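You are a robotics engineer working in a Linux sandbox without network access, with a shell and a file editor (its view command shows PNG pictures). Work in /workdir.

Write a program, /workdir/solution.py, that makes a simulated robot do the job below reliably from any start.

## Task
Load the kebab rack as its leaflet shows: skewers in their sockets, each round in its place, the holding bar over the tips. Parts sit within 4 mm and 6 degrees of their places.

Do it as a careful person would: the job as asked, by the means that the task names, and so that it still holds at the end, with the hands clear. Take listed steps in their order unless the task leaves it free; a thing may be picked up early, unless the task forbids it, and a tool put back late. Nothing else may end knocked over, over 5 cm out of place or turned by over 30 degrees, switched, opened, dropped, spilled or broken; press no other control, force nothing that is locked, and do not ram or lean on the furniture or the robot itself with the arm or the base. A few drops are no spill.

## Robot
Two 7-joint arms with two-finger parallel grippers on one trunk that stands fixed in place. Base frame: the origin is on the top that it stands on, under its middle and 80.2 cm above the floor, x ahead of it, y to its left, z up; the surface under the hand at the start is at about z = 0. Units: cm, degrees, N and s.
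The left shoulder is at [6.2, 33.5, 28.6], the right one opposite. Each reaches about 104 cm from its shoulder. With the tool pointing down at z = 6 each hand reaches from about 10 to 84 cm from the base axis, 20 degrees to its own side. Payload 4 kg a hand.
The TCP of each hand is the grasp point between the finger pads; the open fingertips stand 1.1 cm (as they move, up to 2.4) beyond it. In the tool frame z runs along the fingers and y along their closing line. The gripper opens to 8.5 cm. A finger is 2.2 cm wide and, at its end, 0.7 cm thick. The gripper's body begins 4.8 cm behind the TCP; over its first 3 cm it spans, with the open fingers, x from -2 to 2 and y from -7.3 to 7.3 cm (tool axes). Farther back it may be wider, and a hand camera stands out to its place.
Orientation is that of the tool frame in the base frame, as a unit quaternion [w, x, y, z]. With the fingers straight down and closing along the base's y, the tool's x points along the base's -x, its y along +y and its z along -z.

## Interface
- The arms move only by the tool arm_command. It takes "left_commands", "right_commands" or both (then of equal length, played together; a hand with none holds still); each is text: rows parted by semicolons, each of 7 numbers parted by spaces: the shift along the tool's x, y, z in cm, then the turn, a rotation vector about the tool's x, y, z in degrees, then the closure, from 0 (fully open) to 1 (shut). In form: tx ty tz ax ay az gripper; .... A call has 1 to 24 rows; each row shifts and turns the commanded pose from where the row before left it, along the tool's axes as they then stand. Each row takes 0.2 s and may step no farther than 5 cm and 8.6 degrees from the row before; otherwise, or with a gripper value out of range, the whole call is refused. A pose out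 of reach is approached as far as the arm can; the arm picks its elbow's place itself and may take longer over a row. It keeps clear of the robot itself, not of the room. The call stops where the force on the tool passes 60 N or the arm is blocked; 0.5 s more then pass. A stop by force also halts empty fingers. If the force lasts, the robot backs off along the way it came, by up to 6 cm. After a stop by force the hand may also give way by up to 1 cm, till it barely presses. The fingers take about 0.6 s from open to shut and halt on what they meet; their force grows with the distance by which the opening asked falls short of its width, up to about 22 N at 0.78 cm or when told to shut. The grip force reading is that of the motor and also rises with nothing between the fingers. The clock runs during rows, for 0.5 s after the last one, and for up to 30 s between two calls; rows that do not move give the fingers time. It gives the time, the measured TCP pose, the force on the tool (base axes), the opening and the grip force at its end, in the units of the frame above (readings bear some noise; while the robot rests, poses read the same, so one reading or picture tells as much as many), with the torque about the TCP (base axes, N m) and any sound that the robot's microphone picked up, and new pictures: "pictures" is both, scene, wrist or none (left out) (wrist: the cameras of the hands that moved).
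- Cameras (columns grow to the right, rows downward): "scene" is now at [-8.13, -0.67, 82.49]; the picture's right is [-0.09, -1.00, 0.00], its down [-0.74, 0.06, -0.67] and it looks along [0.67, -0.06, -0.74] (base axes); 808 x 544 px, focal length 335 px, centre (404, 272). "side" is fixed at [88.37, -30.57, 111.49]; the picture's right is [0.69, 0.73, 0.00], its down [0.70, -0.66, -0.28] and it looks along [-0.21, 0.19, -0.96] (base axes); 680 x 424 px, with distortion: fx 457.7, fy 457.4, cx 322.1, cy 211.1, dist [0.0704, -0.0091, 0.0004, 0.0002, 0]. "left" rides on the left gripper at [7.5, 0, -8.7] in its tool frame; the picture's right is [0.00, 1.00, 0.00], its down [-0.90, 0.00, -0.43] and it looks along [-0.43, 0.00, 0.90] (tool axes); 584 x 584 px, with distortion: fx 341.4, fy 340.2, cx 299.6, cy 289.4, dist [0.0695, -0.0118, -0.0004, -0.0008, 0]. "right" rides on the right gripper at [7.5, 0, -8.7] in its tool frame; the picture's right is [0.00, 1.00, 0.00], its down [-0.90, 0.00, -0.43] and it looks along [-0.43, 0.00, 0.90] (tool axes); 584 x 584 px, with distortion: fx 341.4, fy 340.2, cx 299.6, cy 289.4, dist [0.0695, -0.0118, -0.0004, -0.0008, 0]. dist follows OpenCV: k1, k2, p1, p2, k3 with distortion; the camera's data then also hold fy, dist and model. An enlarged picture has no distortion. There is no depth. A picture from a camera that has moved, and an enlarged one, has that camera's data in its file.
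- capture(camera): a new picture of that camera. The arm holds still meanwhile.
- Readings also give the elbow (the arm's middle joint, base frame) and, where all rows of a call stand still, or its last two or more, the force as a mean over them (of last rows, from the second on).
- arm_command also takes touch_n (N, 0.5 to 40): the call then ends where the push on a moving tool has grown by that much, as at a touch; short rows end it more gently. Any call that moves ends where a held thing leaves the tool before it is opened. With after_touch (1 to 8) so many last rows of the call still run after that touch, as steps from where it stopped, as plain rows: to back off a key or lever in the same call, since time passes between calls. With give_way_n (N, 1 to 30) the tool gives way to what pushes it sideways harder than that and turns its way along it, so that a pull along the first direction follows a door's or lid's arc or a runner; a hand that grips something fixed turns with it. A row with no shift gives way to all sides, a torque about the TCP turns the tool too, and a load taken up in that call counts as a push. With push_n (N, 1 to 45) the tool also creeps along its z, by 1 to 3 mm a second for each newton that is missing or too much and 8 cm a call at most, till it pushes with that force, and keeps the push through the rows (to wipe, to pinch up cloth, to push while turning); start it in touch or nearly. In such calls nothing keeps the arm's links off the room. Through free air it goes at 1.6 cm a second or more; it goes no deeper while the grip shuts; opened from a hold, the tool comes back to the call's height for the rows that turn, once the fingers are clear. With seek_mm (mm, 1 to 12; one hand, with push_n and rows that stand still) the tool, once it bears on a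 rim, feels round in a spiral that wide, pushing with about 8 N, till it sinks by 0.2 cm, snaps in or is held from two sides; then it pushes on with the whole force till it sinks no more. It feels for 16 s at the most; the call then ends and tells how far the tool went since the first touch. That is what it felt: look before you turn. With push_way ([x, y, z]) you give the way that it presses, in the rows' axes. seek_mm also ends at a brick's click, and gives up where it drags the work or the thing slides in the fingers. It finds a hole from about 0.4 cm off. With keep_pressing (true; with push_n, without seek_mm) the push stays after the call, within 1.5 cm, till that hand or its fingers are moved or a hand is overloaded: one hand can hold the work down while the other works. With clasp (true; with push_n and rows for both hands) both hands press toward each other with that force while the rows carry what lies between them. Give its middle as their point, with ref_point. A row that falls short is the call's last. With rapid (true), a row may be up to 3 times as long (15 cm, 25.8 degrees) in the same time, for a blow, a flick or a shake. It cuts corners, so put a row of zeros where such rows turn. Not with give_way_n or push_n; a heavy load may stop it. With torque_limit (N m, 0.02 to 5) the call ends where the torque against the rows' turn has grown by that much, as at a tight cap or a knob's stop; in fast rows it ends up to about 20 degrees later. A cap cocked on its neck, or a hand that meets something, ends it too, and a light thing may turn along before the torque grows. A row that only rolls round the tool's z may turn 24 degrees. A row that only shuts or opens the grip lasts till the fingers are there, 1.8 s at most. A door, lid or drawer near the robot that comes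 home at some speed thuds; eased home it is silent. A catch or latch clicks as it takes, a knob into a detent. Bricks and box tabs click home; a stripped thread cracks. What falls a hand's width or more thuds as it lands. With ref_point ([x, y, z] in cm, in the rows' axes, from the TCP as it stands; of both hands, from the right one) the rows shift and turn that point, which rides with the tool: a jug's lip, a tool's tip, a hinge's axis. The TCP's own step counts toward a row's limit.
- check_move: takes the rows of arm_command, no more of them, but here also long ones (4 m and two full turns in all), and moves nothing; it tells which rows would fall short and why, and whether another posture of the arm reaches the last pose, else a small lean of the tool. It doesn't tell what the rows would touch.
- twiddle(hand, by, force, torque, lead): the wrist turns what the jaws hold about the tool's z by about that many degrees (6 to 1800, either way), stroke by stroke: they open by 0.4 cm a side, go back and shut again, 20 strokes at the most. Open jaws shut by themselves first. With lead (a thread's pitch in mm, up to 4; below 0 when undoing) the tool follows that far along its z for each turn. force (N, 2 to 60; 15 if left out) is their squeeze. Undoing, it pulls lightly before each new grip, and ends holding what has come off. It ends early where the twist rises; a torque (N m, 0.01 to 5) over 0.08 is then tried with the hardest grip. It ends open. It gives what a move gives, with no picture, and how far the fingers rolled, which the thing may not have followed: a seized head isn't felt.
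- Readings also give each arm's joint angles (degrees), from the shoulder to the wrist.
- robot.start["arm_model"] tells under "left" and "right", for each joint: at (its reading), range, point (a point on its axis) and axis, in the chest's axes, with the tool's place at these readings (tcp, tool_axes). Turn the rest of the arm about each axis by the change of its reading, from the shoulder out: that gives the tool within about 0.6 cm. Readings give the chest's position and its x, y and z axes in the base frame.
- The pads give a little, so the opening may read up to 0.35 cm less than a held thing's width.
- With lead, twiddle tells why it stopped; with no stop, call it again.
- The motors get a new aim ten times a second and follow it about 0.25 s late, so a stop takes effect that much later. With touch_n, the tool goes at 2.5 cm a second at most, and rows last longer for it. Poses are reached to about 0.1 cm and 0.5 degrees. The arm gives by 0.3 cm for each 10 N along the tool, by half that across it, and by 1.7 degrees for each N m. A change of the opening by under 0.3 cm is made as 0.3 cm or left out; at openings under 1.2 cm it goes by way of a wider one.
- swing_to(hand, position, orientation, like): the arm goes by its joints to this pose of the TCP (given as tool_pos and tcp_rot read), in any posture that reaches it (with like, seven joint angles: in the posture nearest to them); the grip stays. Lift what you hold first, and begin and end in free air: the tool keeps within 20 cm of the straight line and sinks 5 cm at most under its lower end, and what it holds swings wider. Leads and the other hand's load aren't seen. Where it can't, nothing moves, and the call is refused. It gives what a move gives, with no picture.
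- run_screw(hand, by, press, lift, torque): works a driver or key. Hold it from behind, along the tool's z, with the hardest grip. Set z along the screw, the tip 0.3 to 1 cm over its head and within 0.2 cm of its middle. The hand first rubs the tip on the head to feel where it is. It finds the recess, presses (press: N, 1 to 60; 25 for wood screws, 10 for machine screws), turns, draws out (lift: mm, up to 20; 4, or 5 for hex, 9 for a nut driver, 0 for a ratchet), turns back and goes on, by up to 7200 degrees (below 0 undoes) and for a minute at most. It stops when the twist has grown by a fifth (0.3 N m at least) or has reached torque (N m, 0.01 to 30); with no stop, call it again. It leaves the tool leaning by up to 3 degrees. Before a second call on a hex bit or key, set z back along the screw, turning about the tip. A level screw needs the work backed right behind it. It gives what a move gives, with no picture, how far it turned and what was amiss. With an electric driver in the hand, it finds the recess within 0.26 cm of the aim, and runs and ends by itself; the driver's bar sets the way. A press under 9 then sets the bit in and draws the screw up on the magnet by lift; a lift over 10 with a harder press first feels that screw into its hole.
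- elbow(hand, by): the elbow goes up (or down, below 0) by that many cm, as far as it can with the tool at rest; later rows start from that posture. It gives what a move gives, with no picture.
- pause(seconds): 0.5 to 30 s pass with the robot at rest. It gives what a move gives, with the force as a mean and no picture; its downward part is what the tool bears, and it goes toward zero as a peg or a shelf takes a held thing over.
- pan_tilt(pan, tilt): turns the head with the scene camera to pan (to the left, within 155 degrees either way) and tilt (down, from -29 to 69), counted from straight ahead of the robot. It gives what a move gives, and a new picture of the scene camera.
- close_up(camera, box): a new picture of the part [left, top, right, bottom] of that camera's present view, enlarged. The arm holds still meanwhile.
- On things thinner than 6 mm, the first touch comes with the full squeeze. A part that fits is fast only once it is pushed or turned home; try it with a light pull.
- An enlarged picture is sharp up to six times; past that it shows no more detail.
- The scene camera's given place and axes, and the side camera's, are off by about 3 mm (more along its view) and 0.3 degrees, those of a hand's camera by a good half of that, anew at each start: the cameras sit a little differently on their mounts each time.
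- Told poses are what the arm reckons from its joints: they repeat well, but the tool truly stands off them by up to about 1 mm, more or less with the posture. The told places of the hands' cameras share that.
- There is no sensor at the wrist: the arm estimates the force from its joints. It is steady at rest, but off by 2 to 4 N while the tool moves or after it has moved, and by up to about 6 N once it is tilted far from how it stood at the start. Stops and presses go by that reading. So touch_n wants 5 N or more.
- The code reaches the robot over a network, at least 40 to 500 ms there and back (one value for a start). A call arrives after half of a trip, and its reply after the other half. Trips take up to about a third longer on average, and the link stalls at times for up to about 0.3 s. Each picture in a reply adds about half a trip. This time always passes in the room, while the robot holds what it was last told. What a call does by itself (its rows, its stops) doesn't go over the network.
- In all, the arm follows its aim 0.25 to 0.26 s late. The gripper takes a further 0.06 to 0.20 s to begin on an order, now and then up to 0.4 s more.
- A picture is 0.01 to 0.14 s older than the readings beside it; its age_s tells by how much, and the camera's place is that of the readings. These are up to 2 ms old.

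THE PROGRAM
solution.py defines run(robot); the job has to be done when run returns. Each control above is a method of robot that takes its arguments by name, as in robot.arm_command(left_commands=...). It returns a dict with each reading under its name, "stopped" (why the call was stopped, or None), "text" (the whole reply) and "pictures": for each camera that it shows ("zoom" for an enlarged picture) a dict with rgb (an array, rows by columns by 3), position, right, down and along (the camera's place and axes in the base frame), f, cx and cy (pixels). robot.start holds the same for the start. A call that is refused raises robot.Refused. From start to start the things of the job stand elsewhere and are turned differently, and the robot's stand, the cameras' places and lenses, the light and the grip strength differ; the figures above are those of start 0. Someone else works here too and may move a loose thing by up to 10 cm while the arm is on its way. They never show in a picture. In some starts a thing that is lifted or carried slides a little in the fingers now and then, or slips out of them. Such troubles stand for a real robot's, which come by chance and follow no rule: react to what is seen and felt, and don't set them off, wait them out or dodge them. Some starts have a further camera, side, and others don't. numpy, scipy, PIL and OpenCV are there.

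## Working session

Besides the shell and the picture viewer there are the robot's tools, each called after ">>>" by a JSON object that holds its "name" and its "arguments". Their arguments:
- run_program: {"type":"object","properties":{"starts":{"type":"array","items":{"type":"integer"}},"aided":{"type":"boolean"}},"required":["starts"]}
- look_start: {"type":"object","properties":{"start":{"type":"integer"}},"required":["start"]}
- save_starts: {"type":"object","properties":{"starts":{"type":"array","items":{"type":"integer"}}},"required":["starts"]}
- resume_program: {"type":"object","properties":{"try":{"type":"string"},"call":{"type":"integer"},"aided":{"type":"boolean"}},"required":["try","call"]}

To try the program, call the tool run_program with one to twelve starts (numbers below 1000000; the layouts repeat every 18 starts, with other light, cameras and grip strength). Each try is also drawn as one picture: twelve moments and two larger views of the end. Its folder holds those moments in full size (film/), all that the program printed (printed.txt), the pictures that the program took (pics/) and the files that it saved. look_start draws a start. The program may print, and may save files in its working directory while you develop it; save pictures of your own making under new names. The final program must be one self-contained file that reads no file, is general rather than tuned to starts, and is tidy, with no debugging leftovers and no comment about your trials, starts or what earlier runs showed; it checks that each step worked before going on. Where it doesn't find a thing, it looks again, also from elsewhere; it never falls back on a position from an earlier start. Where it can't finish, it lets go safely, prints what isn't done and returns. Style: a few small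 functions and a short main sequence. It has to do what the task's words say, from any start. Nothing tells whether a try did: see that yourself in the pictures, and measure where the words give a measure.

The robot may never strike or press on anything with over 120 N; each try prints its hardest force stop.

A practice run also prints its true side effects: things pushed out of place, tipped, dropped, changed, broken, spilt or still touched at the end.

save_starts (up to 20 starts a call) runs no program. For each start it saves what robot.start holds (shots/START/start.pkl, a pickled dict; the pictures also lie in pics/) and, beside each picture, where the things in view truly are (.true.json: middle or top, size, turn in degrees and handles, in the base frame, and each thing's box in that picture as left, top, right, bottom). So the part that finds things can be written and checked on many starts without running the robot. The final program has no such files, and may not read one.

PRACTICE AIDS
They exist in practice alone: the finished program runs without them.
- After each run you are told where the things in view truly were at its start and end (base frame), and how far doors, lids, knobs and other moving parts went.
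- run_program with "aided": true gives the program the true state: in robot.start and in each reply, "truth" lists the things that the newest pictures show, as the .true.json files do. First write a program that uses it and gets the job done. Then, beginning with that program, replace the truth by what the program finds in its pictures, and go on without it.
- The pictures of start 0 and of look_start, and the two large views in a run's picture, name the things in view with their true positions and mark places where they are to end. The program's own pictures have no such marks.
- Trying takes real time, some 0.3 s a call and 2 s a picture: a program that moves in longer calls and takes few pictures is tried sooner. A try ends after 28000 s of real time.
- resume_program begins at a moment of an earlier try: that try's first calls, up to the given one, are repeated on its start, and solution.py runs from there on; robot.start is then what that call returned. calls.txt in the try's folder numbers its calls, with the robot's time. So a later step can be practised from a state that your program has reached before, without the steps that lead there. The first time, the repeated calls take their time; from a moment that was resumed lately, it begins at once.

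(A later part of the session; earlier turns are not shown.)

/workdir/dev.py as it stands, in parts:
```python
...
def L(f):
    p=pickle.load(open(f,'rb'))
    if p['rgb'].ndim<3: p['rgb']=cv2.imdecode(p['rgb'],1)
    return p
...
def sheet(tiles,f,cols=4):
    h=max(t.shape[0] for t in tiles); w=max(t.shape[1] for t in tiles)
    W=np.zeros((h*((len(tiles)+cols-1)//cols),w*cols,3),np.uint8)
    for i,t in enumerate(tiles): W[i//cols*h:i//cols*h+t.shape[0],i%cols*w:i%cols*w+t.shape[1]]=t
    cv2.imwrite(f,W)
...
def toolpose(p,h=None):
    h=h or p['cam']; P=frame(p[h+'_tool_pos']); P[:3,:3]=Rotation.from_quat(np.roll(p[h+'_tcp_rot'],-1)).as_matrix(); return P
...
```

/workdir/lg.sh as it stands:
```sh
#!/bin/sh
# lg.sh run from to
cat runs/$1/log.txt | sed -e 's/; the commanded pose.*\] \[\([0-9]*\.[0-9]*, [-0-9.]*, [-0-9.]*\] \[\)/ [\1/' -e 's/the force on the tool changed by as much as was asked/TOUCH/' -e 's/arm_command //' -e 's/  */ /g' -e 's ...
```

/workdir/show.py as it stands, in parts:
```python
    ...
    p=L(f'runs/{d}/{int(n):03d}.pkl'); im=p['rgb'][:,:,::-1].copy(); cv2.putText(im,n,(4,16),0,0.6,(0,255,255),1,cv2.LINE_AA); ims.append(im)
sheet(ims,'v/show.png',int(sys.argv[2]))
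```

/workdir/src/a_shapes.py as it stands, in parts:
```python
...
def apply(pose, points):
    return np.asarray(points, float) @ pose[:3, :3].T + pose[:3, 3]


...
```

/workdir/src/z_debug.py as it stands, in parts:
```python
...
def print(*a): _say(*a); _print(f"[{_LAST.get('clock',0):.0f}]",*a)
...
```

>>> {"name": "run_program", "arguments": {"starts": [185,186,188,175,180,181,173,176,182,183,184,187], "aided": true}}

```text
start 185: the program ran to its end; ended at 102 s after 27 calls; force stops 0; side effects: kebab skewer0 is still touched; picture: runs/031_start185/film.png
truly, at the start (base frame, cm): steel skewer middle [67.5, 36.0, 7.8], turned 90.0 degrees; steel skewer middle [67.5, 43.0, 7.8], turned 90.0 degrees; steel skewer middle [67.5, 50.0, 7.8], turned 90.0 degrees; corn round middle [43.1, -26.4, 2.2], turned -114.0 degrees; onion round middle [66.7, -31.7, 2.2], turned 161.0 degrees; zucchini round middle [48.0, 3.1, 2.2], turned -169.0 degrees; sausage round middle [62.1, -6.9, 2.2], turned -31.0 degrees; corn round middle [44.8, 15.4, 2.2], turned 159.0 degrees; sausage round middle [75.7, -1.0, 2.2], turned 140.0 degrees; zucchini round middle [75.3, -14.7, 2.2], turned -86.0 degrees; sausage round middle [43.4, -19.3, 2.2], turned -4.0 degrees; onion round middle [70.3, 15.0, 2.2], turned -135.0 degrees; holding bar middle [52.5, 43.0, 2.6], turned 90.0 degrees; kebab leaflet middle [27.9, 8.7, 13.3], turned 90.0 degrees; tea towel middle [25.2, -27.9, 2.3], its own corners [[35.9, -28.9, 0.3], [29.6, -18.6, 0.4], [29.6, -25.0, 6.1], [12.4, -43.4, 0.8]], 23% lying open; kebab rack middle [58.5, 13.0, 7.6], turned 90.0 degrees
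truly, at the end (base frame, cm): steel skewer middle [58.4, 5.9, 12.9], turned -49.0 degrees; steel skewer middle [67.5, 43.0, 7.8], turned 90.0 degrees; steel skewer middle [67.5, 50.0, 7.8], turned 90.0 degrees; corn round middle [43.1, -26.4, 2.2], turned -114.0 degrees; onion round middle [66.7, -31.7, 2.2], turned 161.0 degrees; zucchini round middle [48.0, 3.1, 2.2], turned -169.0 degrees; sausage round middle [62.1, -6.9, 2.2], turned -31.0 degrees; corn round middle [44.8, 15.4, 2.2], turned 159.0 degrees; sausage round middle [75.7, -1.0, 2.2], turned 140.0 degrees; zucchini round middle [75.3, -14.7, 2.2], turned -86.0 degrees; sausage round middle [43.4, -19.3, 2.2], turned -4.0 degrees; onion round middle [70.3, 15.0, 2.2], turned -135.0 degrees; holding bar middle [52.5, 43.0, 2.6], turned 90.0 degrees; kebab rack middle [58.5, 13.0, 7.6], turned 90.0 degrees; blue prep board middle [59.0, 13.0, 1.7], turned 90.0 degrees; kebab leaflet middle [27.9, 8.7, 13.3], turned 90.0 degrees
[93] Trying again: the skewer can't be made out in the fingers.
[95] Trying again: there is no room to put the skewer down.
[102] Trying again: there is no room to put the skewer down.
[102] Trying again: there is no room to put the skewer down.
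[102] Trying again: there is no room to put the skewer down.
[102] Trying again: there is no room to put the skewer down.
[102] Trying again: there is no room to put the skewer down.
[102] Trying again: there is no room to put the skewer down.
[102] Trying again: there is no room to put the skewer down.
[102] Trying again: there is no room to put the skewer down.
[102] Trying again: there is no room to put the skewer down.
[102] Trying again: there is no room to put the skewer down.
[102] Stopped, as the skewer could not be placed. Not placed: skewer, skewer, skewer, corn, onion, zucchini, sausage, corn, sausage, zucchini, sausage, onion, bar

start 186: the program ran to its end; ended at 894 s after 410 calls; force stops 0; side effects: none; picture: runs/031_start186/film.png
truly, at the start (base frame, cm): steel skewer middle [67.5, 36.0, 7.8], turned 90.0 degrees; steel skewer middle [67.5, 43.0, 7.8], turned 90.0 degrees; steel skewer middle [67.5, 50.0, 7.8], turned 90.0 degrees; corn round middle [58.1, -32.8, 2.0], turned -4.0 degrees; onion round middle [69.0, 19.3, 2.2], turned -145.0 degrees; zucchini round middle [68.6, -15.1, 2.2], turned 177.0 degrees; sausage round middle [58.4, -11.1, 2.2], turned -20.0 degrees; corn round middle [73.3, 9.9, 2.2], turned -67.0 degrees; sausage round middle [60.2, -20.7, 2.2], turned 87.0 degrees; zucchini round middle [44.0, -19.1, 2.2], turned -89.0 degrees; sausage round middle [71.4, -0.3, 2.2], turned 51.0 degrees; onion round middle [47.7, -7.1, 2.2], turned -119.0 degrees; holding bar middle [52.5, 43.0, 2.6], turned 90.0 degrees; kebab leaflet middle [28.3, 12.3, 13.3], turned 93.0 degrees; kebab rack middle [58.5, 13.0, 7.6], turned 90.0 degrees; blue prep board middle [59.0, 13.0, 1.7], turned 90.0 degrees
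truly, at the end (base frame, cm): steel skewer middle [58.5, 6.0, 8.4], turned 68.0 degrees; steel skewer middle [58.5, 13.0, 8.4], turned 103.0 degrees; steel skewer middle [58.5, 20.0, 8.4], turned 60.0 degrees; corn round middle [58.5, 12.9, 8.0], turned 160.0 degrees; onion round middle [58.6, 13.1, 5.6], turned 95.0 degrees; zucchini round middle [58.5, 20.0, 5.6], turned -75.0 degrees; sausage round middle [58.5, 20.0, 8.0], turned -29.0 degrees; corn round middle [58.6, 6.0, 5.6], turned -114.0 degrees; sausage round middle [58.6, 13.0, 10.4], turned -126.0 degrees; zucchini round middle [58.5, 6.1, 10.4], turned -39.0 degrees; sausage round middle [58.6, 6.0, 8.0], turned 162.0 degrees; onion round middle [58.5, 20.1, 10.4], turned -86.0 degrees; holding bar middle [58.5, 13.0, 13.0], turned -90.0 degrees; tea towel middle [25.2, -27.9, 2.3], its own corners [[35.9, -28.9, 0.3], [29.6, -18.6, 0.4], [29.6, -25.0, 6.1], [12.4, -43.4, 0.8]], 23% lying open
[219] Trying again: the onion is not where it was.
[350] Trying again: the onion does not sit in its place.
[624] Trying again: the onion is not where it was.
[714] Trying again: the onion is not where it was.
[894] The rack is loaded.

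start 188: the program ran to its end; ended at 1227 s after 496 calls; force stops 0; side effects: none; picture: runs/031_start188/film.png
truly, at the start (base frame, cm): steel skewer middle [67.5, 36.0, 7.8], turned 90.0 degrees; steel skewer middle [67.5, 43.0, 7.8], turned 90.0 degrees; steel skewer middle [67.5, 50.0, 7.8], turned 90.0 degrees; corn round middle [67.6, -19.6, 2.2], turned 91.0 degrees; onion round middle [73.5, 4.0, 2.2], turned -118.0 degrees; zucchini round middle [44.6, -18.6, 2.2], turned -172.0 degrees; sausage round middle [72.7, -29.2, 2.2], turned 10.0 degrees; corn round middle [75.4, -16.8, 2.2], turned 135.0 degrees; sausage round middle [44.2, 1.3, 2.2], turned -37.0 degrees; zucchini round middle [65.1, -10.4, 2.2], turned 92.0 degrees; sausage round middle [69.5, -4.3, 2.2], turned 169.0 degrees; onion round middle [62.1, -31.1, 2.2], turned 55.0 degrees; holding bar middle [52.5, 43.0, 2.6], turned 90.0 degrees; tea towel middle [25.2, -27.9, 2.3], its own corners [[35.9, -28.9, 0.3], [29.6, -18.6, 0.4], [29.6, -25.0, 6.1], [12.4, -43.4, 0.8]], 23% lying open; kebab leaflet middle [26.2, 24.6, 13.3], turned 97.0 degrees; kebab rack middle [58.5, 13.0, 7.6], turned 90.0 degrees
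truly, at the end (base frame, cm): steel skewer middle [58.5, 6.0, 8.4], turned 50.0 degrees; steel skewer middle [58.5, 13.0, 8.4], turned 42.0 degrees; steel skewer middle [58.5, 20.0, 8.4], turned 59.0 degrees; corn round middle [58.4, 5.9, 5.6], turned 112.0 degrees; onion round middle [58.5, 12.9, 5.6], turned -73.0 degrees; zucchini round middle [58.5, 5.9, 10.4], turned -132.0 degrees; sausage round middle [58.5, 13.0, 10.4], turned 163.0 degrees; corn round middle [58.5, 13.0, 8.0], turned -178.0 degrees; sausage round middle [58.5, 6.0, 8.0], turned 29.0 degrees; zucchini round middle [58.5, 19.9, 5.6], turned 78.0 degrees; sausage round middle [66.8, 7.4, 2.7], turned 93.0 degrees; onion round middle [62.1, -31.1, 2.2], turned 55.0 degrees; holding bar middle [52.5, 43.0, 2.6], turned 90.0 degrees; kebab leaflet middle [26.3, 24.7, 13.3], turned 97.0 degrees; tea towel middle [25.2, -27.9, 2.3], its own corners [[35.9, -28.9, 0.3], [29.6, -18.6, 0.4], [29.6, -25.0, 6.1], [12.4, -43.4, 0.8]], 23% lying open
[132] Trying again: the skewer has left the fingers.
[189] Trying again: the skewer is not where it was.
[247] Trying again: the skewer is out of reach.
[449] Trying again: the skewer does not sit in its place.
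[687] Trying again: the sausage has left the fingers.
[916] Trying again: the sausage has left the fingers.
[1002] Trying again: the sausage is out of reach.
[1035] Trying again: the sausage is out of reach.
[1068] Trying again: the sausage is out of reach.
[1105] Trying again: the sausage is out of reach.
[1124] SKIP sausage
[1227] The rack is loaded.

start 175: the program ran to its end; ended at 646 s after 288 calls; force stops 0; side effects: none; picture: runs/031_start175/film.png
truly, at the start (base frame, cm): steel skewer middle [43.5, 30.7, 7.8], turned 135.0 degrees; steel skewer middle [38.5, 35.7, 7.8], turned 135.0 degrees; steel skewer middle [33.6, 40.7, 7.8], turned 135.0 degrees; corn round middle [63.9, 16.3, 2.2], turned 118.0 degrees; onion round middle [88.2, -8.9, 2.2], turned 133.0 degrees; zucchini round middle [81.0, -26.3, 2.2], turned 80.0 degrees; sausage round middle [89.3, -19.2, 2.2], turned 117.0 degrees; corn round middle [51.3, -7.4, 2.2], turned 42.0 degrees; sausage round middle [56.1, -10.6, 2.2], turned -47.0 degrees; zucchini round middle [70.0, -2.4, 2.2], turned 166.0 degrees; sausage round middle [61.4, -20.6, 2.2], turned -62.0 degrees; onion round middle [69.0, 9.2, 2.2], turned -20.0 degrees; holding bar middle [27.9, 25.1, 2.6], turned 135.0 degrees; kebab leaflet middle [29.3, -17.7, 13.3], turned 148.0 degrees; kebab rack middle [53.4, 8.1, 7.6], turned 135.0 degrees; blue prep board middle [53.7, 8.5, 1.7], turned 135.0 degrees
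truly, at the end (base frame, cm): steel skewer middle [58.3, 3.2, 8.4], turned 117.0 degrees; steel skewer middle [53.4, 8.1, 8.4], turned 51.0 degrees; steel skewer middle [48.4, 13.1, 8.4], turned 41.0 degrees; corn round middle [58.3, 3.2, 5.6], turned 131.0 degrees; onion round middle [48.4, 13.0, 10.4], turned -149.0 degrees; zucchini round middle [58.3, 3.2, 10.4], turned 95.0 degrees; sausage round middle [53.4, 8.1, 10.4], turned 70.0 degrees; corn round middle [53.3, 8.2, 8.0], turned 59.0 degrees; sausage round middle [58.3, 3.3, 8.0], turned -27.0 degrees; zucchini round middle [48.5, 13.0, 5.6], turned -174.0 degrees; sausage round middle [48.4, 13.1, 8.0], turned -18.0 degrees; onion round middle [53.3, 8.1, 5.6], turned -45.0 degrees; holding bar middle [53.4, 8.0, 13.0], turned -45.0 degrees; tea towel middle [58.7, -44.3, 2.3], its own corners [[67.0, -37.5, 0.3], [55.3, -34.6, 0.4], [59.8, -39.2, 6.1], [60.7, -64.4, 0.8]], 23% lying open; kebab leaflet middle [29.3, -17.7, 13.3], turned 148.0 degrees
[409] Trying again: the sausage has moved.
[646] The rack is loaded.

start 180: the program ran to its end; ended at 92 s after 27 calls; force stops 0; side effects: kebab skewer0 is still touched; picture: runs/031_start180/film.png
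truly, at the start (base frame, cm): steel skewer middle [67.5, 16.0, 7.8], turned 90.0 degrees; steel skewer middle [67.5, 23.0, 7.8], turned 90.0 degrees; steel skewer middle [67.5, 30.0, 7.8], turned 90.0 degrees; corn round middle [75.7, -26.5, 2.2], turned -61.0 degrees; onion round middle [43.0, -30.4, 2.2], turned 38.0 degrees; zucchini round middle [73.3, -52.9, 1.9], turned -155.0 degrees; sausage round middle [59.2, -29.6, 2.2], turned 109.0 degrees; corn round middle [46.6, -21.4, 2.2], turned -177.0 degrees; sausage round middle [46.9, -10.1, 2.2], turned 56.0 degrees; zucchini round middle [48.3, -41.8, 2.2], turned 82.0 degrees; sausage round middle [64.3, -45.6, 2.2], turned 89.0 degrees; onion round middle [74.6, -15.5, 2.2], turned -74.0 degrees; holding bar middle [52.5, 23.0, 2.6], turned 90.0 degrees; kebab leaflet middle [27.0, -11.6, 13.3], turned 93.0 degrees; tea towel middle [25.2, -47.9, 2.3], its own corners [[35.9, -48.9, 0.3], [29.6, -38.6, 0.4], [29.6, -45.0, 6.1], [12.4, -63.4, 0.8]], 23% lying open; kebab rack middle [58.5, -7.0, 7.6], turned 90.0 degrees
truly, at the end (base frame, cm): steel skewer middle [58.3, -14.0, 12.2], turned 10.0 degrees; steel skewer middle [67.5, 23.0, 7.8], turned 90.0 degrees; steel skewer middle [67.5, 30.0, 7.8], turned 90.0 degrees; corn round middle [75.7, -26.5, 2.2], turned -61.0 degrees; onion round middle [43.0, -30.4, 2.2], turned 38.0 degrees; zucchini round middle [73.3, -52.9, 1.9], turned -155.0 degrees; sausage round middle [59.2, -29.6, 2.2], turned 109.0 degrees; corn round middle [46.6, -21.4, 2.2], turned -178.0 degrees; sausage round middle [46.9, -10.1, 2.2], turned 56.0 degrees; zucchini round middle [48.3, -41.8, 2.2], turned 82.0 degrees; sausage round middle [64.3, -45.6, 2.2], turned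 89.0 degrees; onion round middle [74.6, -15.5, 2.2], turned -74.0 degrees; holding bar middle [52.5, 23.0, 2.6], turned 90.0 degrees; kebab rack middle [58.5, -7.0, 7.6], turned 90.0 degrees; blue prep board middle [59.0, -7.0, 1.7], turned 90.0 degrees; kebab leaflet middle [27.0, -11.6, 13.3], turned 93.0 degrees
[92] Trying again: the skewer can't be made out in the fingers.
[92] Trying again: there is no room to put the skewer down.
[92] Trying again: there is no room to put the skewer down.
[92] Trying again: there is no room to put the skewer down.
[92] Trying again: there is no room to put the skewer down.
[92] Trying again: there is no room to put the skewer down.
[92] Trying again: there is no room to put the skewer down.
[92] Trying again: there is no room to put the skewer down.
[92] Trying again: there is no room to put the skewer down.
[92] Trying again: there is no room to put the skewer down.
[92] Trying again: there is no room to put the skewer down.
[92] Trying again: there is no room to put the skewer down.
[92] Stopped, as the skewer could not be placed. Not placed: skewer, skewer, skewer, corn, onion, zucchini, sausage, corn, sausage, zucchini, sausage, onion, bar

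start 181: the program ran to its end; ended at 179 s after 62 calls; force stops 0; side effects: kebab skewer2 is still touched; picture: runs/031_start181/film.png
truly, at the start (base frame, cm): steel skewer middle [62.5, 21.0, 7.8], turned 90.0 degrees; steel skewer middle [62.5, 28.0, 7.8], turned 90.0 degrees; steel skewer middle [62.5, 35.0, 7.8], turned 90.0 degrees; corn round middle [56.0, -22.8, 2.2], turned 61.0 degrees; onion round middle [65.3, -30.5, 2.2], turned -109.0 degrees; zucchini round middle [37.7, -26.3, 2.2], turned 26.0 degrees; sausage round middle [64.3, -45.0, 2.2], turned -1.0 degrees; corn round middle [42.4, -18.4, 2.2], turned 78.0 degrees; sausage round middle [43.6, -10.9, 2.2], turned -6.0 degrees; zucchini round middle [65.5, -10.4, 2.2], turned -178.0 degrees; sausage round middle [56.4, -47.9, 1.9], turned 106.0 degrees; onion round middle [70.6, -38.4, 2.2], turned -15.0 degrees; holding bar middle [47.5, 28.0, 2.6], turned 90.0 degrees; kebab leaflet middle [19.9, 0.8, 13.3], turned 100.0 degrees; kebab rack middle [53.5, -2.0, 7.6], turned 90.0 degrees; blue prep board middle [54.0, -2.0, 1.7], turned 90.0 degrees
truly, at the end (base frame, cm): steel skewer middle [53.5, -9.0, 8.4], turned 39.0 degrees; steel skewer middle [53.5, -2.0, 8.4], turned 21.0 degrees; steel skewer middle [53.2, 6.1, 13.0], turned -15.0 degrees; corn round middle [56.0, -22.8, 2.2], turned 61.0 degrees; onion round middle [65.3, -30.5, 2.2], turned -109.0 degrees; zucchini round middle [37.7, -26.3, 2.2], turned 26.0 degrees; sausage round middle [64.3, -45.0, 2.2], turned -1.0 degrees; corn round middle [42.4, -18.4, 2.2], turned 78.0 degrees; sausage round middle [43.6, -10.9, 2.2], turned -6.0 degrees; zucchini round middle [65.5, -10.4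, 2.2], turned -178.0 degrees; sausage round middle [56.4, -47.9, 1.9], turned 107.0 degrees; onion round middle [70.6, -38.4, 2.2], turned -15.0 degrees; holding bar middle [47.5, 28.0, 2.6], turned 90.0 degrees; kebab rack middle [53.5, -2.0, 7.6], turned 90.0 degrees; blue prep board middle [54.0, -2.0, 1.7], turned 90.0 degrees; kebab leaflet middle [19.9, 0.8, 13.3], turned 100.0 degrees
[178] Trying again: the skewer can't be made out in the fingers.
[178] Trying again: there is no room to put the skewer down.
[178] Trying again: there is no room to put the skewer down.
[178] Trying again: there is no room to put the skewer down.
[178] Trying again: there is no room to put the skewer down.
[178] Trying again: there is no room to put the skewer down.
[178] Trying again: there is no room to put the skewer down.
[178] Trying again: there is no room to put the skewer down.
[178] Trying again: there is no room to put the skewer down.
[178] Trying again: there is no room to put the skewer down.
[178] Trying again: there is no room to put the skewer down.
[178] Trying again: there is no room to put the skewer down.
[178] Stopped, as the skewer could not be placed. Not placed: skewer, corn, onion, zucchini, sausage, corn, sausage, zucchini, sausage, onion, bar

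start 173: the program ran to its end; ended at 665 s after 306 calls; force stops 0; side effects: none; picture: runs/031_start173/film.png
truly, at the start (base frame, cm): steel skewer middle [67.5, 16.0, 7.8], turned 90.0 degrees; steel skewer middle [67.5, 23.0, 7.8], turned 90.0 degrees; steel skewer middle [67.5, 30.0, 7.8], turned 90.0 degrees; corn round middle [71.9, -16.9, 2.2], turned 38.0 degrees; onion round middle [62.1, -42.1, 2.2], turned -92.0 degrees; zucchini round middle [46.1, -20.1, 2.2], turned -95.0 degrees; sausage round middle [43.5, -30.5, 2.2], turned 146.0 degrees; corn round middle [69.3, -7.1, 2.2], turned -73.0 degrees; sausage round middle [49.7, -28.6, 2.2], turned 126.0 degrees; zucchini round middle [45.3, -8.2, 2.2], turned -163.0 degrees; sausage round middle [72.0, -36.1, 2.2], turned 179.0 degrees; onion round middle [63.1, -35.3, 2.2], turned 178.0 degrees; holding bar middle [52.5, 23.0, 2.6], turned 90.0 degrees; kebab leaflet middle [23.4, -3.7, 13.3], turned 105.0 degrees; kebab rack middle [58.5, -7.0, 7.6], turned 90.0 degrees; blue prep board middle [59.0, -7.0, 1.7], turned 90.0 degrees
truly, at the end (base frame, cm): steel skewer middle [58.5, -14.0, 8.4], turned 20.0 degrees; steel skewer middle [58.5, -7.0, 8.4], turned 8.0 degrees; steel skewer middle [58.5, 0.0, 8.4], turned -38.0 degrees; corn round middle [58.5, -7.0, 8.0], turned -175.0 degrees; onion round middle [58.5, -0.1, 10.4], turned 68.0 degrees; zucchini round middle [58.5, -13.9, 10.4], turned -76.0 degrees; sausage round middle [58.5, 0.0, 8.0], turned 176.0 degrees; corn round middle [58.6, -13.9, 5.6], turned 37.0 degrees; sausage round middle [58.5, -14.0, 8.0], turned 54.0 degrees; zucchini round middle [58.6, 0.0, 5.6], turned -143.0 degrees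; sausage round middle [58.5, -7.0, 10.4], turned -30.0 degrees; onion round middle [58.5, -7.0, 5.6], turned -134.0 degrees; holding bar middle [58.6, -7.0, 13.0], turned -90.0 degrees; tea towel middle [25.2, -47.9, 2.3], its own corners [[35.9, -48.9, 0.3], [29.6, -38.6, 0.4], [29.6, -45.0, 6.1], [12.4, -63.4, 0.8]], 23% lying open
[665] The rack is loaded.

start 176: the program ran to its end; ended at 635 s after 312 calls; force stops 0; side effects: none; picture: runs/031_start176/film.png
truly, at the start (base frame, cm): steel skewer middle [67.5, 16.0, 7.8], turned 90.0 degrees; steel skewer middle [67.5, 23.0, 7.8], turned 90.0 degrees; steel skewer middle [67.5, 30.0, 7.8], turned 90.0 degrees; corn round middle [57.5, -26.9, 2.2], turned 169.0 degrees; onion round middle [43.3, -31.7, 2.2], turned -78.0 degrees; zucchini round middle [50.8, -49.1, 2.2], turned 128.0 degrees; sausage round middle [64.2, -30.8, 2.2], turned -177.0 degrees; corn round middle [66.1, -44.3, 2.2], turned 20.0 degrees; sausage round middle [48.9, -40.4, 2.2], turned 176.0 degrees; zucchini round middle [72.5, -18.3, 2.2], turned 41.0 degrees; sausage round middle [76.2, -46.6, 2.2], turned 52.0 degrees; onion round middle [75.1, -26.1, 2.2], turned -35.0 degrees; holding bar middle [52.5, 23.0, 2.6], turned 90.0 degrees; kebab leaflet middle [27.3, -10.9, 13.3], turned 86.0 degrees; kebab rack middle [58.5, -7.0, 7.6], turned 90.0 degrees; blue prep board middle [59.0, -7.0, 1.7], turned 90.0 degrees
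truly, at the end (base frame, cm): steel skewer middle [58.5, -14.0, 8.4], turned 20.0 degrees; steel skewer middle [58.5, -7.0, 8.4], turned 120.0 degrees; steel skewer middle [58.5, 0.0, 8.4], turned -80.0 degrees; corn round middle [58.5, -14.0, 5.6], turned -160.0 degrees; onion round middle [58.5, -0.1, 10.4], turned -96.0 degrees; zucchini round middle [58.6, -14.1, 10.4], turned 30.0 degrees; sausage round middle [58.5, -14.0, 8.0], turned -171.0 degrees; corn round middle [58.5, -7.1, 8.0], turned 56.0 degrees; sausage round middle [58.5, 0.1, 8.0], turned -161.0 degrees; zucchini round middle [58.5, 0.0, 5.6], turned 61.0 degrees; sausage round middle [58.5, -7.1, 10.4], turned 92.0 degrees; onion round middle [58.5, -7.1, 5.6], turned 123.0 degrees; holding bar middle [58.4, -7.0, 13.0], turned 90.0 degrees; tea towel middle [25.2, -47.9, 2.3], its own corners [[35.9, -48.9, 0.3], [29.6, -38.6, 0.4], [29.6, -45.0, 6.1], [12.4, -63.4, 0.8]], 23% lying open
[301] Trying again: the zucchini did not come up.
[635] The rack is loaded.

start 182: the program ran to its end; ended at 783 s after 335 calls; force stops 0; side effects: none; picture: runs/031_start182/film.png
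truly, at the start (base frame, cm): steel skewer middle [62.5, 21.0, 7.8], turned 90.0 degrees; steel skewer middle [62.5, 28.0, 7.8], turned 90.0 degrees; steel skewer middle [62.5, 35.0, 7.8], turned 90.0 degrees; corn round middle [39.8, -35.2, 2.2], turned 53.0 degrees; onion round middle [66.6, -27.6, 2.2], turned 135.0 degrees; zucchini round middle [50.4, -34.2, 2.2], turned -72.0 degrees; sausage round middle [63.0, -43.6, 2.2], turned -143.0 degrees; corn round middle [41.6, 4.3, 2.2], turned -4.0 degrees; sausage round middle [38.6, -18.5, 2.2], turned 127.0 degrees; zucchini round middle [66.0, 5.1, 2.2], turned 149.0 degrees; sausage round middle [68.1, -19.9, 2.2], turned 34.0 degrees; onion round middle [56.2, -48.0, 1.9], turned 74.0 degrees; holding bar middle [47.5, 28.0, 2.6], turned 90.0 degrees; kebab leaflet middle [20.5, 3.2, 13.3], turned 91.0 degrees; kebab rack middle [53.5, -2.0, 7.6], turned 90.0 degrees; blue prep board middle [54.0, -2.0, 1.7], turned 90.0 degrees
truly, at the end (base frame, cm): steel skewer middle [53.5, -9.0, 8.4], turned -87.0 degrees; steel skewer middle [53.5, -2.0, 8.4], turned -62.0 degrees; steel skewer middle [53.5, 5.0, 8.4], turned -50.0 degrees; corn round middle [53.5, -2.0, 8.0], turned -28.0 degrees; onion round middle [53.5, -2.1, 5.6], turned 179.0 degrees; zucchini round middle [53.5, -9.0, 10.4], turned 94.0 degrees; sausage round middle [53.5, -2.0, 10.4], turned 44.0 degrees; corn round middle [53.5, -9.1, 5.6], turned -29.0 degrees; sausage round middle [53.5, -9.0, 8.0], turned 150.0 degrees; zucchini round middle [53.5, 5.1, 5.6], turned 26.0 degrees; sausage round middle [53.5, 5.0, 8.0], turned 64.0 degrees; onion round middle [53.5, 5.1, 10.4], turned -97.0 degrees; holding bar middle [53.4, -2.1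, 13.0], turned 90.0 degrees; tea towel middle [20.2, -42.9, 2.3], its own corners [[30.9, -43.9, 0.3], [24.6, -33.6, 0.4], [24.6, -40.0, 6.1], [7.4, -58.4, 0.8]], 23% lying open
[285] Trying again: the corn does not sit in its place.
[783] The rack is loaded.

start 183: the program ran to its end; ended at 983 s after 440 calls; force stops 0; side effects: none; picture: runs/031_start183/film.png
truly, at the start (base frame, cm): steel skewer middle [62.5, 21.0, 7.8], turned 90.0 degrees; steel skewer middle [62.5, 28.0, 7.8], turned 90.0 degrees; steel skewer middle [62.5, 35.0, 7.8], turned 90.0 degrees; corn round middle [42.5, -20.1, 2.2], turned 18.0 degrees; onion round middle [70.7, -44.6, 2.2], turned -108.0 degrees; zucchini round middle [44.2, -45.2, 2.2], turned 32.0 degrees; sausage round middle [63.8, -29.9, 2.2], turned -21.0 degrees; corn round middle [40.9, -7.0, 2.2], turned -118.0 degrees; sausage round middle [62.2, -45.0, 2.2], turned -112.0 degrees; zucchini round middle [40.5, -38.8, 2.2], turned -97.0 degrees; sausage round middle [51.8, -35.9, 2.2], turned -66.0 degrees; onion round middle [70.6, -20.5, 2.2], turned -91.0 degrees; holding bar middle [47.5, 28.0, 2.6], turned 90.0 degrees; kebab rack middle [53.5, -2.0, 7.6], turned 90.0 degrees; blue prep board middle [54.0, -2.0, 1.7], turned 90.0 degrees; kebab leaflet middle [21.0, -5.3, 13.3], turned 82.0 degrees
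truly, at the end (base frame, cm): steel skewer middle [53.5, -9.0, 8.4], turned 52.0 degrees; steel skewer middle [53.5, -2.0, 8.4], turned 28.0 degrees; steel skewer middle [53.5, 5.0, 8.4], turned -17.0 degrees; corn round middle [53.5, -1.9, 8.0], turned -93.0 degrees; onion round middle [53.5, 4.9, 10.4], turned 65.0 degrees; zucchini round middle [53.5, -9.0, 10.4], turned -85.0 degrees; sausage round middle [53.6, -9.0, 8.0], turned 23.0 degrees; corn round middle [53.5, -9.0, 5.6], turned 106.0 degrees; sausage round middle [53.5, -2.1, 10.4], turned 53.0 degrees; zucchini round middle [53.5, 4.9, 5.6], turned -54.0 degrees; sausage round middle [53.5, 5.0, 8.0], turned 111.0 degrees; onion round middle [53.4, -2.0, 5.6], turned 144.0 degrees; holding bar middle [53.5, -2.0, 13.0], turned 90.0 degrees; tea towel middle [20.2, -42.9, 2.3], its own corners [[30.9, -43.9, 0.3], [24.6, -33.6, 0.4], [24.6, -40.0, 6.1], [7.4, -58.4, 0.8]], 23% lying open
[265] Trying again: the rack is not where it was.
[428] Trying again: the rack is not where it was.
[596] Trying again: the sausage does not sit in its place.
[810] Trying again: the zucchini does not sit in its place.
[983] The rack is loaded.

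start 184: the program ran to its end; ended at 218 s after 120 calls; force stops 0; side effects: kebab skewer1 is still touched; picture: runs/031_start184/film.png
truly, at the start (base frame, cm): steel skewer middle [62.5, 21.0, 7.8], turned 90.0 degrees; steel skewer middle [62.5, 28.0, 7.8], turned 90.0 degrees; steel skewer middle [62.5, 35.0, 7.8], turned 90.0 degrees; corn round middle [43.3, -16.7, 2.2], turned -175.0 degrees; onion round middle [68.2, -19.7, 2.2], turned -38.0 degrees; zucchini round middle [49.5, -30.1, 2.2], turned 167.0 degrees; sausage round middle [67.6, -38.4, 2.2], turned -53.0 degrees; corn round middle [67.7, -29.9, 2.2], turned 131.0 degrees; sausage round middle [41.9, -6.1, 2.2], turned -150.0 degrees; zucchini round middle [57.8, -36.7, 2.2], turned 44.0 degrees; sausage round middle [50.4, -43.6, 2.2], turned -148.0 degrees; onion round middle [40.7, -38.8, 2.2], turned 77.0 degrees; holding bar middle [47.5, 28.0, 2.6], turned 90.0 degrees; kebab leaflet middle [19.8, -1.2, 13.3], turned 79.0 degrees; kebab rack middle [53.5, -2.0, 7.6], turned 90.0 degrees; blue prep board middle [54.0, -2.0, 1.7], turned 90.0 degrees
truly, at the end (base frame, cm): steel skewer middle [53.5, -9.0, 8.4], turned 9.0 degrees; steel skewer middle [53.2, -2.8, 13.1], turned -34.0 degrees; steel skewer middle [62.5, 35.0, 7.8], turned 90.0 degrees; corn round middle [43.3, -16.7, 2.2], turned -175.0 degrees; onion round middle [68.2, -19.7, 2.2], turned -38.0 degrees; zucchini round middle [49.5, -30.1, 2.2], turned 167.0 degrees; sausage round middle [67.6, -38.4, 2.2], turned -53.0 degrees; corn round middle [67.7, -29.9, 2.2], turned 131.0 degrees; sausage round middle [41.9, -6.1, 2.2], turned -150.0 degrees; zucchini round middle [57.8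, -36.7, 2.2], turned 44.0 degrees; sausage round middle [50.4, -43.6, 2.2], turned -148.0 degrees; onion round middle [40.7, -38.8, 2.2], turned 77.0 degrees; holding bar middle [47.5, 28.0, 2.6], turned 90.0 degrees; kebab rack middle [53.5, -2.0, 7.6], turned 90.0 degrees; blue prep board middle [54.0, -2.0, 1.7], turned 90.0 degrees; kebab leaflet middle [19.8, -1.2, 13.3], turned 79.0 degrees
[218] Trying again: the skewer does not sit in its place.
[218] Trying again: there is no room to put the skewer down.
[218] Trying again: there is no room to put the skewer down.
[218] Trying again: there is no room to put the skewer down.
[218] Trying again: there is no room to put the skewer down.
[218] Trying again: there is no room to put the skewer down.
[218] Trying again: there is no room to put the skewer down.
[218] Trying again: there is no room to put the skewer down.
[218] Trying again: there is no room to put the skewer down.
[218] Trying again: there is no room to put the skewer down.
[218] Trying again: there is no room to put the skewer down.
[218] Trying again: there is no room to put the skewer down.
[218] Stopped, as the skewer could not be placed. Not placed: skewer, skewer, corn, onion, zucchini, sausage, corn, sausage, zucchini, sausage, onion, bar

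start 187: the program ran to its end; ended at 1007 s after 371 calls; force stops 0; side effects: none; picture: runs/031_start187/film.png
truly, at the start (base frame, cm): steel skewer middle [62.5, 21.0, 7.8], turned 90.0 degrees; steel skewer middle [62.5, 28.0, 7.8], turned 90.0 degrees; steel skewer middle [62.5, 35.0, 7.8], turned 90.0 degrees; corn round middle [67.1, -9.2, 2.2], turned -149.0 degrees; onion round middle [48.5, -28.0, 2.2], turned -157.0 degrees; zucchini round middle [63.9, -44.4, 2.2], turned 13.0 degrees; sausage round middle [55.7, -26.7, 2.2], turned -147.0 degrees; corn round middle [43.5, -8.9, 2.2], turned 84.0 degrees; sausage round middle [40.6, -33.2, 2.2], turned -77.0 degrees; zucchini round middle [42.5, 5.0, 2.2], turned 61.0 degrees; sausage round middle [68.6, -32.6, 2.2], turned -117.0 degrees; onion round middle [37.9, -24.7, 2.2], turned -159.0 degrees; holding bar middle [47.5, 28.0, 2.6], turned 90.0 degrees; kebab rack middle [53.5, -2.0, 7.6], turned 90.0 degrees; kebab leaflet middle [20.5, -5.6, 13.3], turned 86.0 degrees; blue prep board middle [54.0, -2.0, 1.7], turned 90.0 degrees
truly, at the end (base frame, cm): steel skewer middle [53.5, -9.0, 8.4], turned -48.0 degrees; steel skewer middle [53.5, -2.0, 8.4], turned -79.0 degrees; steel skewer middle [53.5, 5.0, 8.4], turned -73.0 degrees; corn round middle [53.6, -2.1, 8.0], turned -19.0 degrees; onion round middle [53.5, -2.0, 5.6], turned -128.0 degrees; zucchini round middle [53.5, -8.9, 10.4], turned 171.0 degrees; sausage round middle [53.5, -9.0, 8.0], turned -113.0 degrees; corn round middle [53.5, -8.9, 5.6], turned -30.0 degrees; sausage round middle [53.5, 5.1, 8.0], turned -54.0 degrees; zucchini round middle [53.6, 5.0, 5.6], turned -169.0 degrees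; sausage round middle [53.5, -2.1, 10.4], turned -90.0 degrees; onion round middle [53.4, 5.0, 10.4], turned -90.0 degrees; holding bar middle [53.5, -2.0, 13.0], turned 90.0 degrees; tea towel middle [20.2, -42.9, 2.3], its own corners [[30.9, -43.9, 0.3], [24.6, -33.6, 0.4], [24.6, -40.0, 6.1], [7.4, -58.4, 0.8]], 23% lying open
[319] Trying again: the rack is not where it was.
[482] Trying again: the sausage has moved.
[575] Trying again: the rack is not where it was.
[877] Trying again: the sausage does not sit in its place.
[1006] The rack is loaded.
```

```bash
cd /workdir && for s in 185 180 181 184; do echo == $s; sh lg.sh 031_start$s 60 300 | grep -v "no room" | tail -22; done 2>&1 | cut -c1-170
```

```text
== 185
[75|16] locate #9 3s skewer 0.57 [67.48 35.79 3.31] tilt 0 err [-0.02 -0.21 -0.29] truetilt 0
[83|19] fit #10 skewer 0.47 moved [0.01 -0.01 -0.31] tilt 0.0 err [-0.02 -0.22 -0.31] truetilt 0
[93|25] fit #12 skewer 0.07 moved [-0. -0.37 -0.04] tilt 0.9 err [0.13 1.56 2.07] truetilt 12
[93|25] fit #12 skewer 0.07 moved [0.01 0.12 2.4 ] tilt 8.9 err [-0.09 0.41 4.46] truetilt 12
[93|25] Trying again: the skewer can't be made out in the fingers.
[102|27] Stopped, as the skewer could not be placed. Not placed: skewer, skewer, skewer, corn, onion, zucchini, sausage, corn, sausage, zucchini, sausage, onion, bar
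[102|27] cpu 182
== 180
[76|19] locate #9 4s skewer 0.60 [67.61 16.04 3.83] tilt 0 err [0.11 0.04 0.23] truetilt 0
[85|22] fit #10 skewer 0.47 moved [-0.03 -0.08 -0.18] tilt 0.0 err [0.08 -0.03 0.04] truetilt 0
[92|27] fit #12 skewer -0.00 moved [-0.01 0.6 1.56] tilt 3.3 err [-0.46 0.39 4.47] truetilt 18
[92|27] fit #12 skewer 0.07 moved [-0.01 0.92 1.28] tilt 1.6 err [-0.32 0.27 4.2 ] truetilt 18
[92|27] Trying again: the skewer can't be made out in the fingers.
[92|27] Stopped, as the skewer could not be placed. Not placed: skewer, skewer, skewer, corn, onion, zucchini, sausage, corn, sausage, zucchini, sausage, onion, bar
[92|27] cpu 162
== 181
[93|24] fit #12 mates 0.38 moved [-0.02 0. -0. ] tilt 0.0 
[101|28] lower True off [0.03 0.06 0.13] F [1.4, -0.8, -0.7] open 0.59 J [27. 60. -41. 54. 36. 77. 69.]
[104|31] fit #13 skewer 0.27 moved [0.01 0.14 -0.23] tilt 0.0 err [-0.1 0.25 -0.22] truetilt 0
[104|31] DONE skewer
[104|31] PLAN 4s skewer [62.25 28.14 3.6 ] left lean 0 h -40 t 0 -> 250 [0. 0. 4.2] drop 0.0 
[116|35] locate #15 4s skewer 0.56 [62.22 27.92 3.51] tilt 0 err [-0.28 -0.08 -0.09] truetilt 0
[126|38] fit #16 skewer 0.52 moved [0.01 0. -0.07] tilt 0.0 err [-0.26 -0.08 -0.07] truetilt 0
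[134|43] fit #18 skewer 0.48 moved [0.15 0.07 -0. ] tilt 1.6 err [-0.09 0.08 -0.07] truetilt 0
[134|43] fit #18 skewer 0.49 moved [0.15 0.07 -0.01] tilt 1.6 err [-0.09 0.08 -0.07] truetilt 0
[134|43] fit #18 rack 0.49 moved [-0.07 0.02 -0.01] tilt 0.0 err [-0.21 0.13 0.01] truetilt 0 yawerr 0.2
[134|43] fit #18 mates 0.47 moved [-0. -0.01 -0. ] tilt 0.0 
[143|47] lower True off [0.01 0.07 0.04] F [-0.2, -1.4, -0.5] open 0.59 J [18. 53. -41. 70. 34. 68. 51.]
[145|50] fit #19 skewer 0.29 moved [0.04 0.1 -0.28] tilt 0.0 err [-0.17 0.23 -0.27] truetilt 0
[145|50] DONE skewer
[145|50] PLAN 4s skewer [62.21 34.95 3.6 ] left lean 0 h 30 t 0 -> -90 [0. 7. 4.2] drop 0.0 
[159|54] locate #21 4s skewer 0.62 [62.39 34.72 3.55] tilt 0 err [-0.11 -0.28 -0.05] truetilt 0
[169|57] fit #22 skewer 0.47 moved [0.03 0.04 -0.07] tilt 0.0 err [-0.07 -0.23 -0.07] truetilt 0
[178|62] fit #24 skewer 0.05 moved [0.08 -0.15 0.32] tilt 0.2 err [-0.26 0.72 2.89] truetilt 5
[178|62] fit #24 skewer 0.04 moved [0.08 1. 1.52] tilt 4.2 err [-0.17 -0.74 4.08] truetilt 5
[178|62] Trying again: the skewer can't be made out in the fingers.
[178|62] Stopped, as the skewer could not be placed. Not placed: skewer, corn, onion, zucchini, sausage, corn, sausage, zucchini, sausage, onion, bar
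[178|62] cpu 207
== 184
[170|77] ! left stopped in row 5 (left hand): TOUCH [53.89, -1.4, 14.9] [-0.8, -0.7, 0.9] open 0.6 [16. 52. -44. 68. 35. 72. 52.]
[173|80] ! left stopped in row 5 (left hand): TOUCH [53.81, -0.99, 14.9] [-1.0, -0.7, 1.0] open 0.6 [15. 52. -44. 68. 35. 72. 52.]
[177|83] ! left stopped in row 5 (left hand): TOUCH [54.1, -1.24, 14.89] [-0.3, -0.4, 0.8] open 0.6 [16. 52. -44. 68. 35. 72. 52.]
[180|86] ! left stopped in row 5 (left hand): TOUCH [53.63, -1.06, 14.88] [-1.3, -0.7, 0.1] open 0.6 [15. 52. -44. 69. 35. 71. 52.]
[184|89] ! left stopped in row 5 (left hand): TOUCH [54.04, -1.05, 14.9] [-1.5, 0.4, 0.9] open 0.6 [15. 52. -43. 69. 35. 71. 52.]
[187|92] ! left stopped in row 5 (left hand): TOUCH [53.66, -1.24, 14.89] [0.6, -0.5, 0.8] open 0.6 [16. 52. -43. 68. 35. 72. 52.]
[188|93] lower False off [0.11 0.24 3.19] F [0.6, -0.5, -1.7] open 0.6 J [16. 51. -43. 68. 34. 72. 52.]
[191|97] fit #22 skewer 0.17 moved [-0.03 0.22 0.22] tilt 2.0 err [0.27 0.59 2.74] truetilt 17
[191|97] fit #22 skewer 0.18 moved [-0.02 0.08 0.31] tilt 0.7 err [0.29 0.63 2.83] truetilt 17
[191|97] fit #22 rack 0.32 moved [0.02 -0.02 -0.04] tilt 0.0 err [0.13 0.11 -0.02] truetilt 0 yawerr 0.2
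[191|97] fit #22 mates 0.06 moved [-0.03 -0. -0. ] tilt 0.0 
[196|100] ! left stopped in row 4 (left hand): TOUCH [53.83, -1.07, 14.87] [0.3, -0.8, 3.0] open 0.6 [16. 51. -42. 68. 34. 71. 52.]
[199|103] ! left stopped in row 4 (left hand): TOUCH [54.04, -1.42, 14.9] [-0.9, -1.3, -0.1] open 0.6 [17. 52. -42. 68. 34. 72. 53.]
[202|106] ! left stopped in row 4 (left hand): TOUCH [53.58, -0.89, 14.88] [-0.1, -2.4, 1.4] open 0.57 [16. 51. -42. 69. 34. 71. 52.]
[206|109] ! left stopped in row 4 (left hand): TOUCH [54.12, -1.1, 14.94] [-1.0, -1.0, 0.2] open 0.57 [17. 52. -41. 67. 34. 72. 52.]
[209|112] ! left stopped in row 4 (left hand): TOUCH [53.47, -1.19, 14.94] [0.2, -0.7, -0.2] open 0.57 [17. 51. -42. 68. 33. 72. 52.]
[212|115] ! left stopped in row 4 (left hand): TOUCH [53.89, -0.82, 14.9] [-0.4, -0.8, 0.1] open 0.57 [16. 51. -41. 68. 34. 71. 53.]
[216|118] ! left stopped in row 4 (left hand): TOUCH [53.74, -1.41, 14.92] [0.2, 0.1, -0.5] open 0.57 [17. 51. -41. 68. 33. 71. 52.]
[217|119] lower False off [0.07 0.33 3.22] F [-0.5, 0.9, -1.7] open 0.57 J [17. 51. -41. 68. 33. 72. 52.]
[218|120] Trying again: the skewer does not sit in its place.
[218|120] Stopped, as the skewer could not be placed. Not placed: skewer, skewer, corn, onion, zucchini, sausage, corn, sausage, zucchini, sausage, onion, bar
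[218|120] cpu 166
```

```bash
cd /workdir && python - <<'EOF'
from dev import *
ims=[]
for d,ns in (('031_start185',(11,12)),('031_start180',(11,12)),('031_start181',(23,24)),('031_start184',(17,18))):
    for n in ns:
        p=L(f'runs/{d}/{n:03d}.pkl'); im=cv2.resize(p['rgb'][:,:,::-1].copy(),None,fx=400/max(p['rgb'].shape),fy=400/max(p['rgb'].shape),interpolation=cv2.INTER_AREA); cv2.putText(im,f'{d[-3:]} {n}',(4,16),0,0.6,(0,255,255),1,cv2.LINE_AA); ims.append(im)
        T=toolpose(p,'left')
        for t in p['truth']:
            if 'skewer' in t['name'] and t['centre'][2]>9: print(d,n,apply(np.linalg.inv(T),t['centre']),t['tilt'],t['yaw'],p['left_opening'],T[:3,3])
sheet(ims,'v/show.png',4)
EOF
sh lg.sh 031_start184 100 168 | cut -c1-150 | head -24
```

```text
031_start185 11 [ 1.14 -0.07  6.17] 12 -49.0 0.6 [58.51  6.98 18.78]
031_start185 12 [ 1.14 -0.07  6.17] 12 -49.0 0.6 [58.51  6.98 18.78]
031_start180 11 [ 0.25 -0.04  7.03] 18 10.0 0.6 [ 57.08 -13.06  19.08]
031_start180 12 [ 0.32 -0.1   7.04] 18 10.0 0.6 [ 57.08 -13.06  19.08]
031_start181 23 [ 0.48 -0.09  6.6 ] 5 -15.0 0.56 [53.15  6.64 19.6 ]
031_start181 24 [ 0.48 -0.09  6.6 ] 5 -15.0 0.56 [53.15  6.64 19.6 ]
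031_start184 17 [1.43 0.02 6.33] 16 -39.0 0.6 [54.11 -0.47 19.34]
031_start184 18 [1.43 0.02 6.33] 16 -39.0 0.6 [54.11 -0.47 19.34]
[112|36] locate #15 4s skewer 0.58 [62.5 28.03 3.46] tilt 0 err [0. 0.03 -0.14] truetilt 0
[122|39] fit #16 skewer 0.41 moved [0.02 0.03 -0.12] tilt 0.0 err [0.02 0.05 -0.12] truetilt 0
[132|45] fit #18 skewer 0.12 moved [-0.11 0.79 0.34] tilt 2.7 err [0.31 0.75 2.65] truetilt 16
[132|45] fit #18 skewer 0.18 moved [-0.1 0.75 0.32] tilt 1.6 err [0.3 0.71 2.63] truetilt 16
[132|45] fit #18 rack 0.34 moved [-0. 0.03 0.04] tilt 0.0 err [0.12 0.13 -0.01] truetilt 0 yawerr 0.2
[132|45] fit #18 mates 0.04 moved [0.04 -0.09 -0. ] tilt 0.0 
[138|48] ! left stopped in row 5 (left hand): TOUCH [53.72, -1.44, 14.97] [-0.4, 0.0, 1.2] open 0.6 [17. 53. -45. 67. 38. 74. 50.]
[141|51] ! left stopped in row 5 (left hand): TOUCH [53.74, -1.64, 14.98] [-0.3, -1.2, 0.4] open 0.6 [17. 53. -44. 66. 38. 75. 50.]
[144|54] ! left stopped in row 5 (left hand): TOUCH [53.77, -1.29, 14.94] [0.4, 0.0, 0.5] open 0.6 [17. 52. -45. 67. 38. 74. 50.]
[148|57] ! left stopped in row 5 (left hand): TOUCH [53.77, -1.49, 14.95] [-0.5, 0.4, 1.3] open 0.6 [17. 53. -44. 66. 38. 74. 50.]
[151|60] ! left stopped in row 5 (left hand): TOUCH [53.65, -1.31, 14.94] [-0.6, 0.0, 1.0] open 0.6 [17. 53. -44. 67. 37. 74. 50.]
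[154|63] ! left stopped in row 5 (left hand): TOUCH [53.86, -1.47, 14.92] [-0.3, 0.6, 1.2] open 0.6 [17. 53. -44. 66. 37. 75. 50.]
[157|66] ! left stopped in row 5 (left hand): TOUCH [53.62, -1.48, 14.95] [-0.7, -0.3, 0.8] open 0.6 [18. 52. -44. 67. 37. 74. 49.]
[158|67] lower False off [0.19 0.14 3.22] F [0.3, -0.8, -1.3] open 0.6 J [17. 52. -44. 67. 37. 74. 50.]
[161|71] fit #20 skewer 0.16 moved [0.06 -0.06 0. ] tilt 2.4 err [0.24 0.53 2.62] truetilt 14
[161|71] fit #20 skewer 0.16 moved [0.06 -0.06 0. ] tilt 2.4 err [0.24 0.52 2.63] truetilt 14
[161|71] fit #20 rack 0.36 moved [-0.01 -0. 0.03] tilt 0.0 err [0.11 0.13 0.02] truetilt 0 yawerr 0.2
[161|71] fit #20 mates 0.08 moved [0.03 -0.02 0. ] tilt 0.0 
[167|74] ! left stopped in row 6 (left hand): TOUCH [53.88, -1.19, 14.9] [0.3, 0.0, 0.6] open 0.6 [15. 52. -44. 68. 35. 72. 51.]
```

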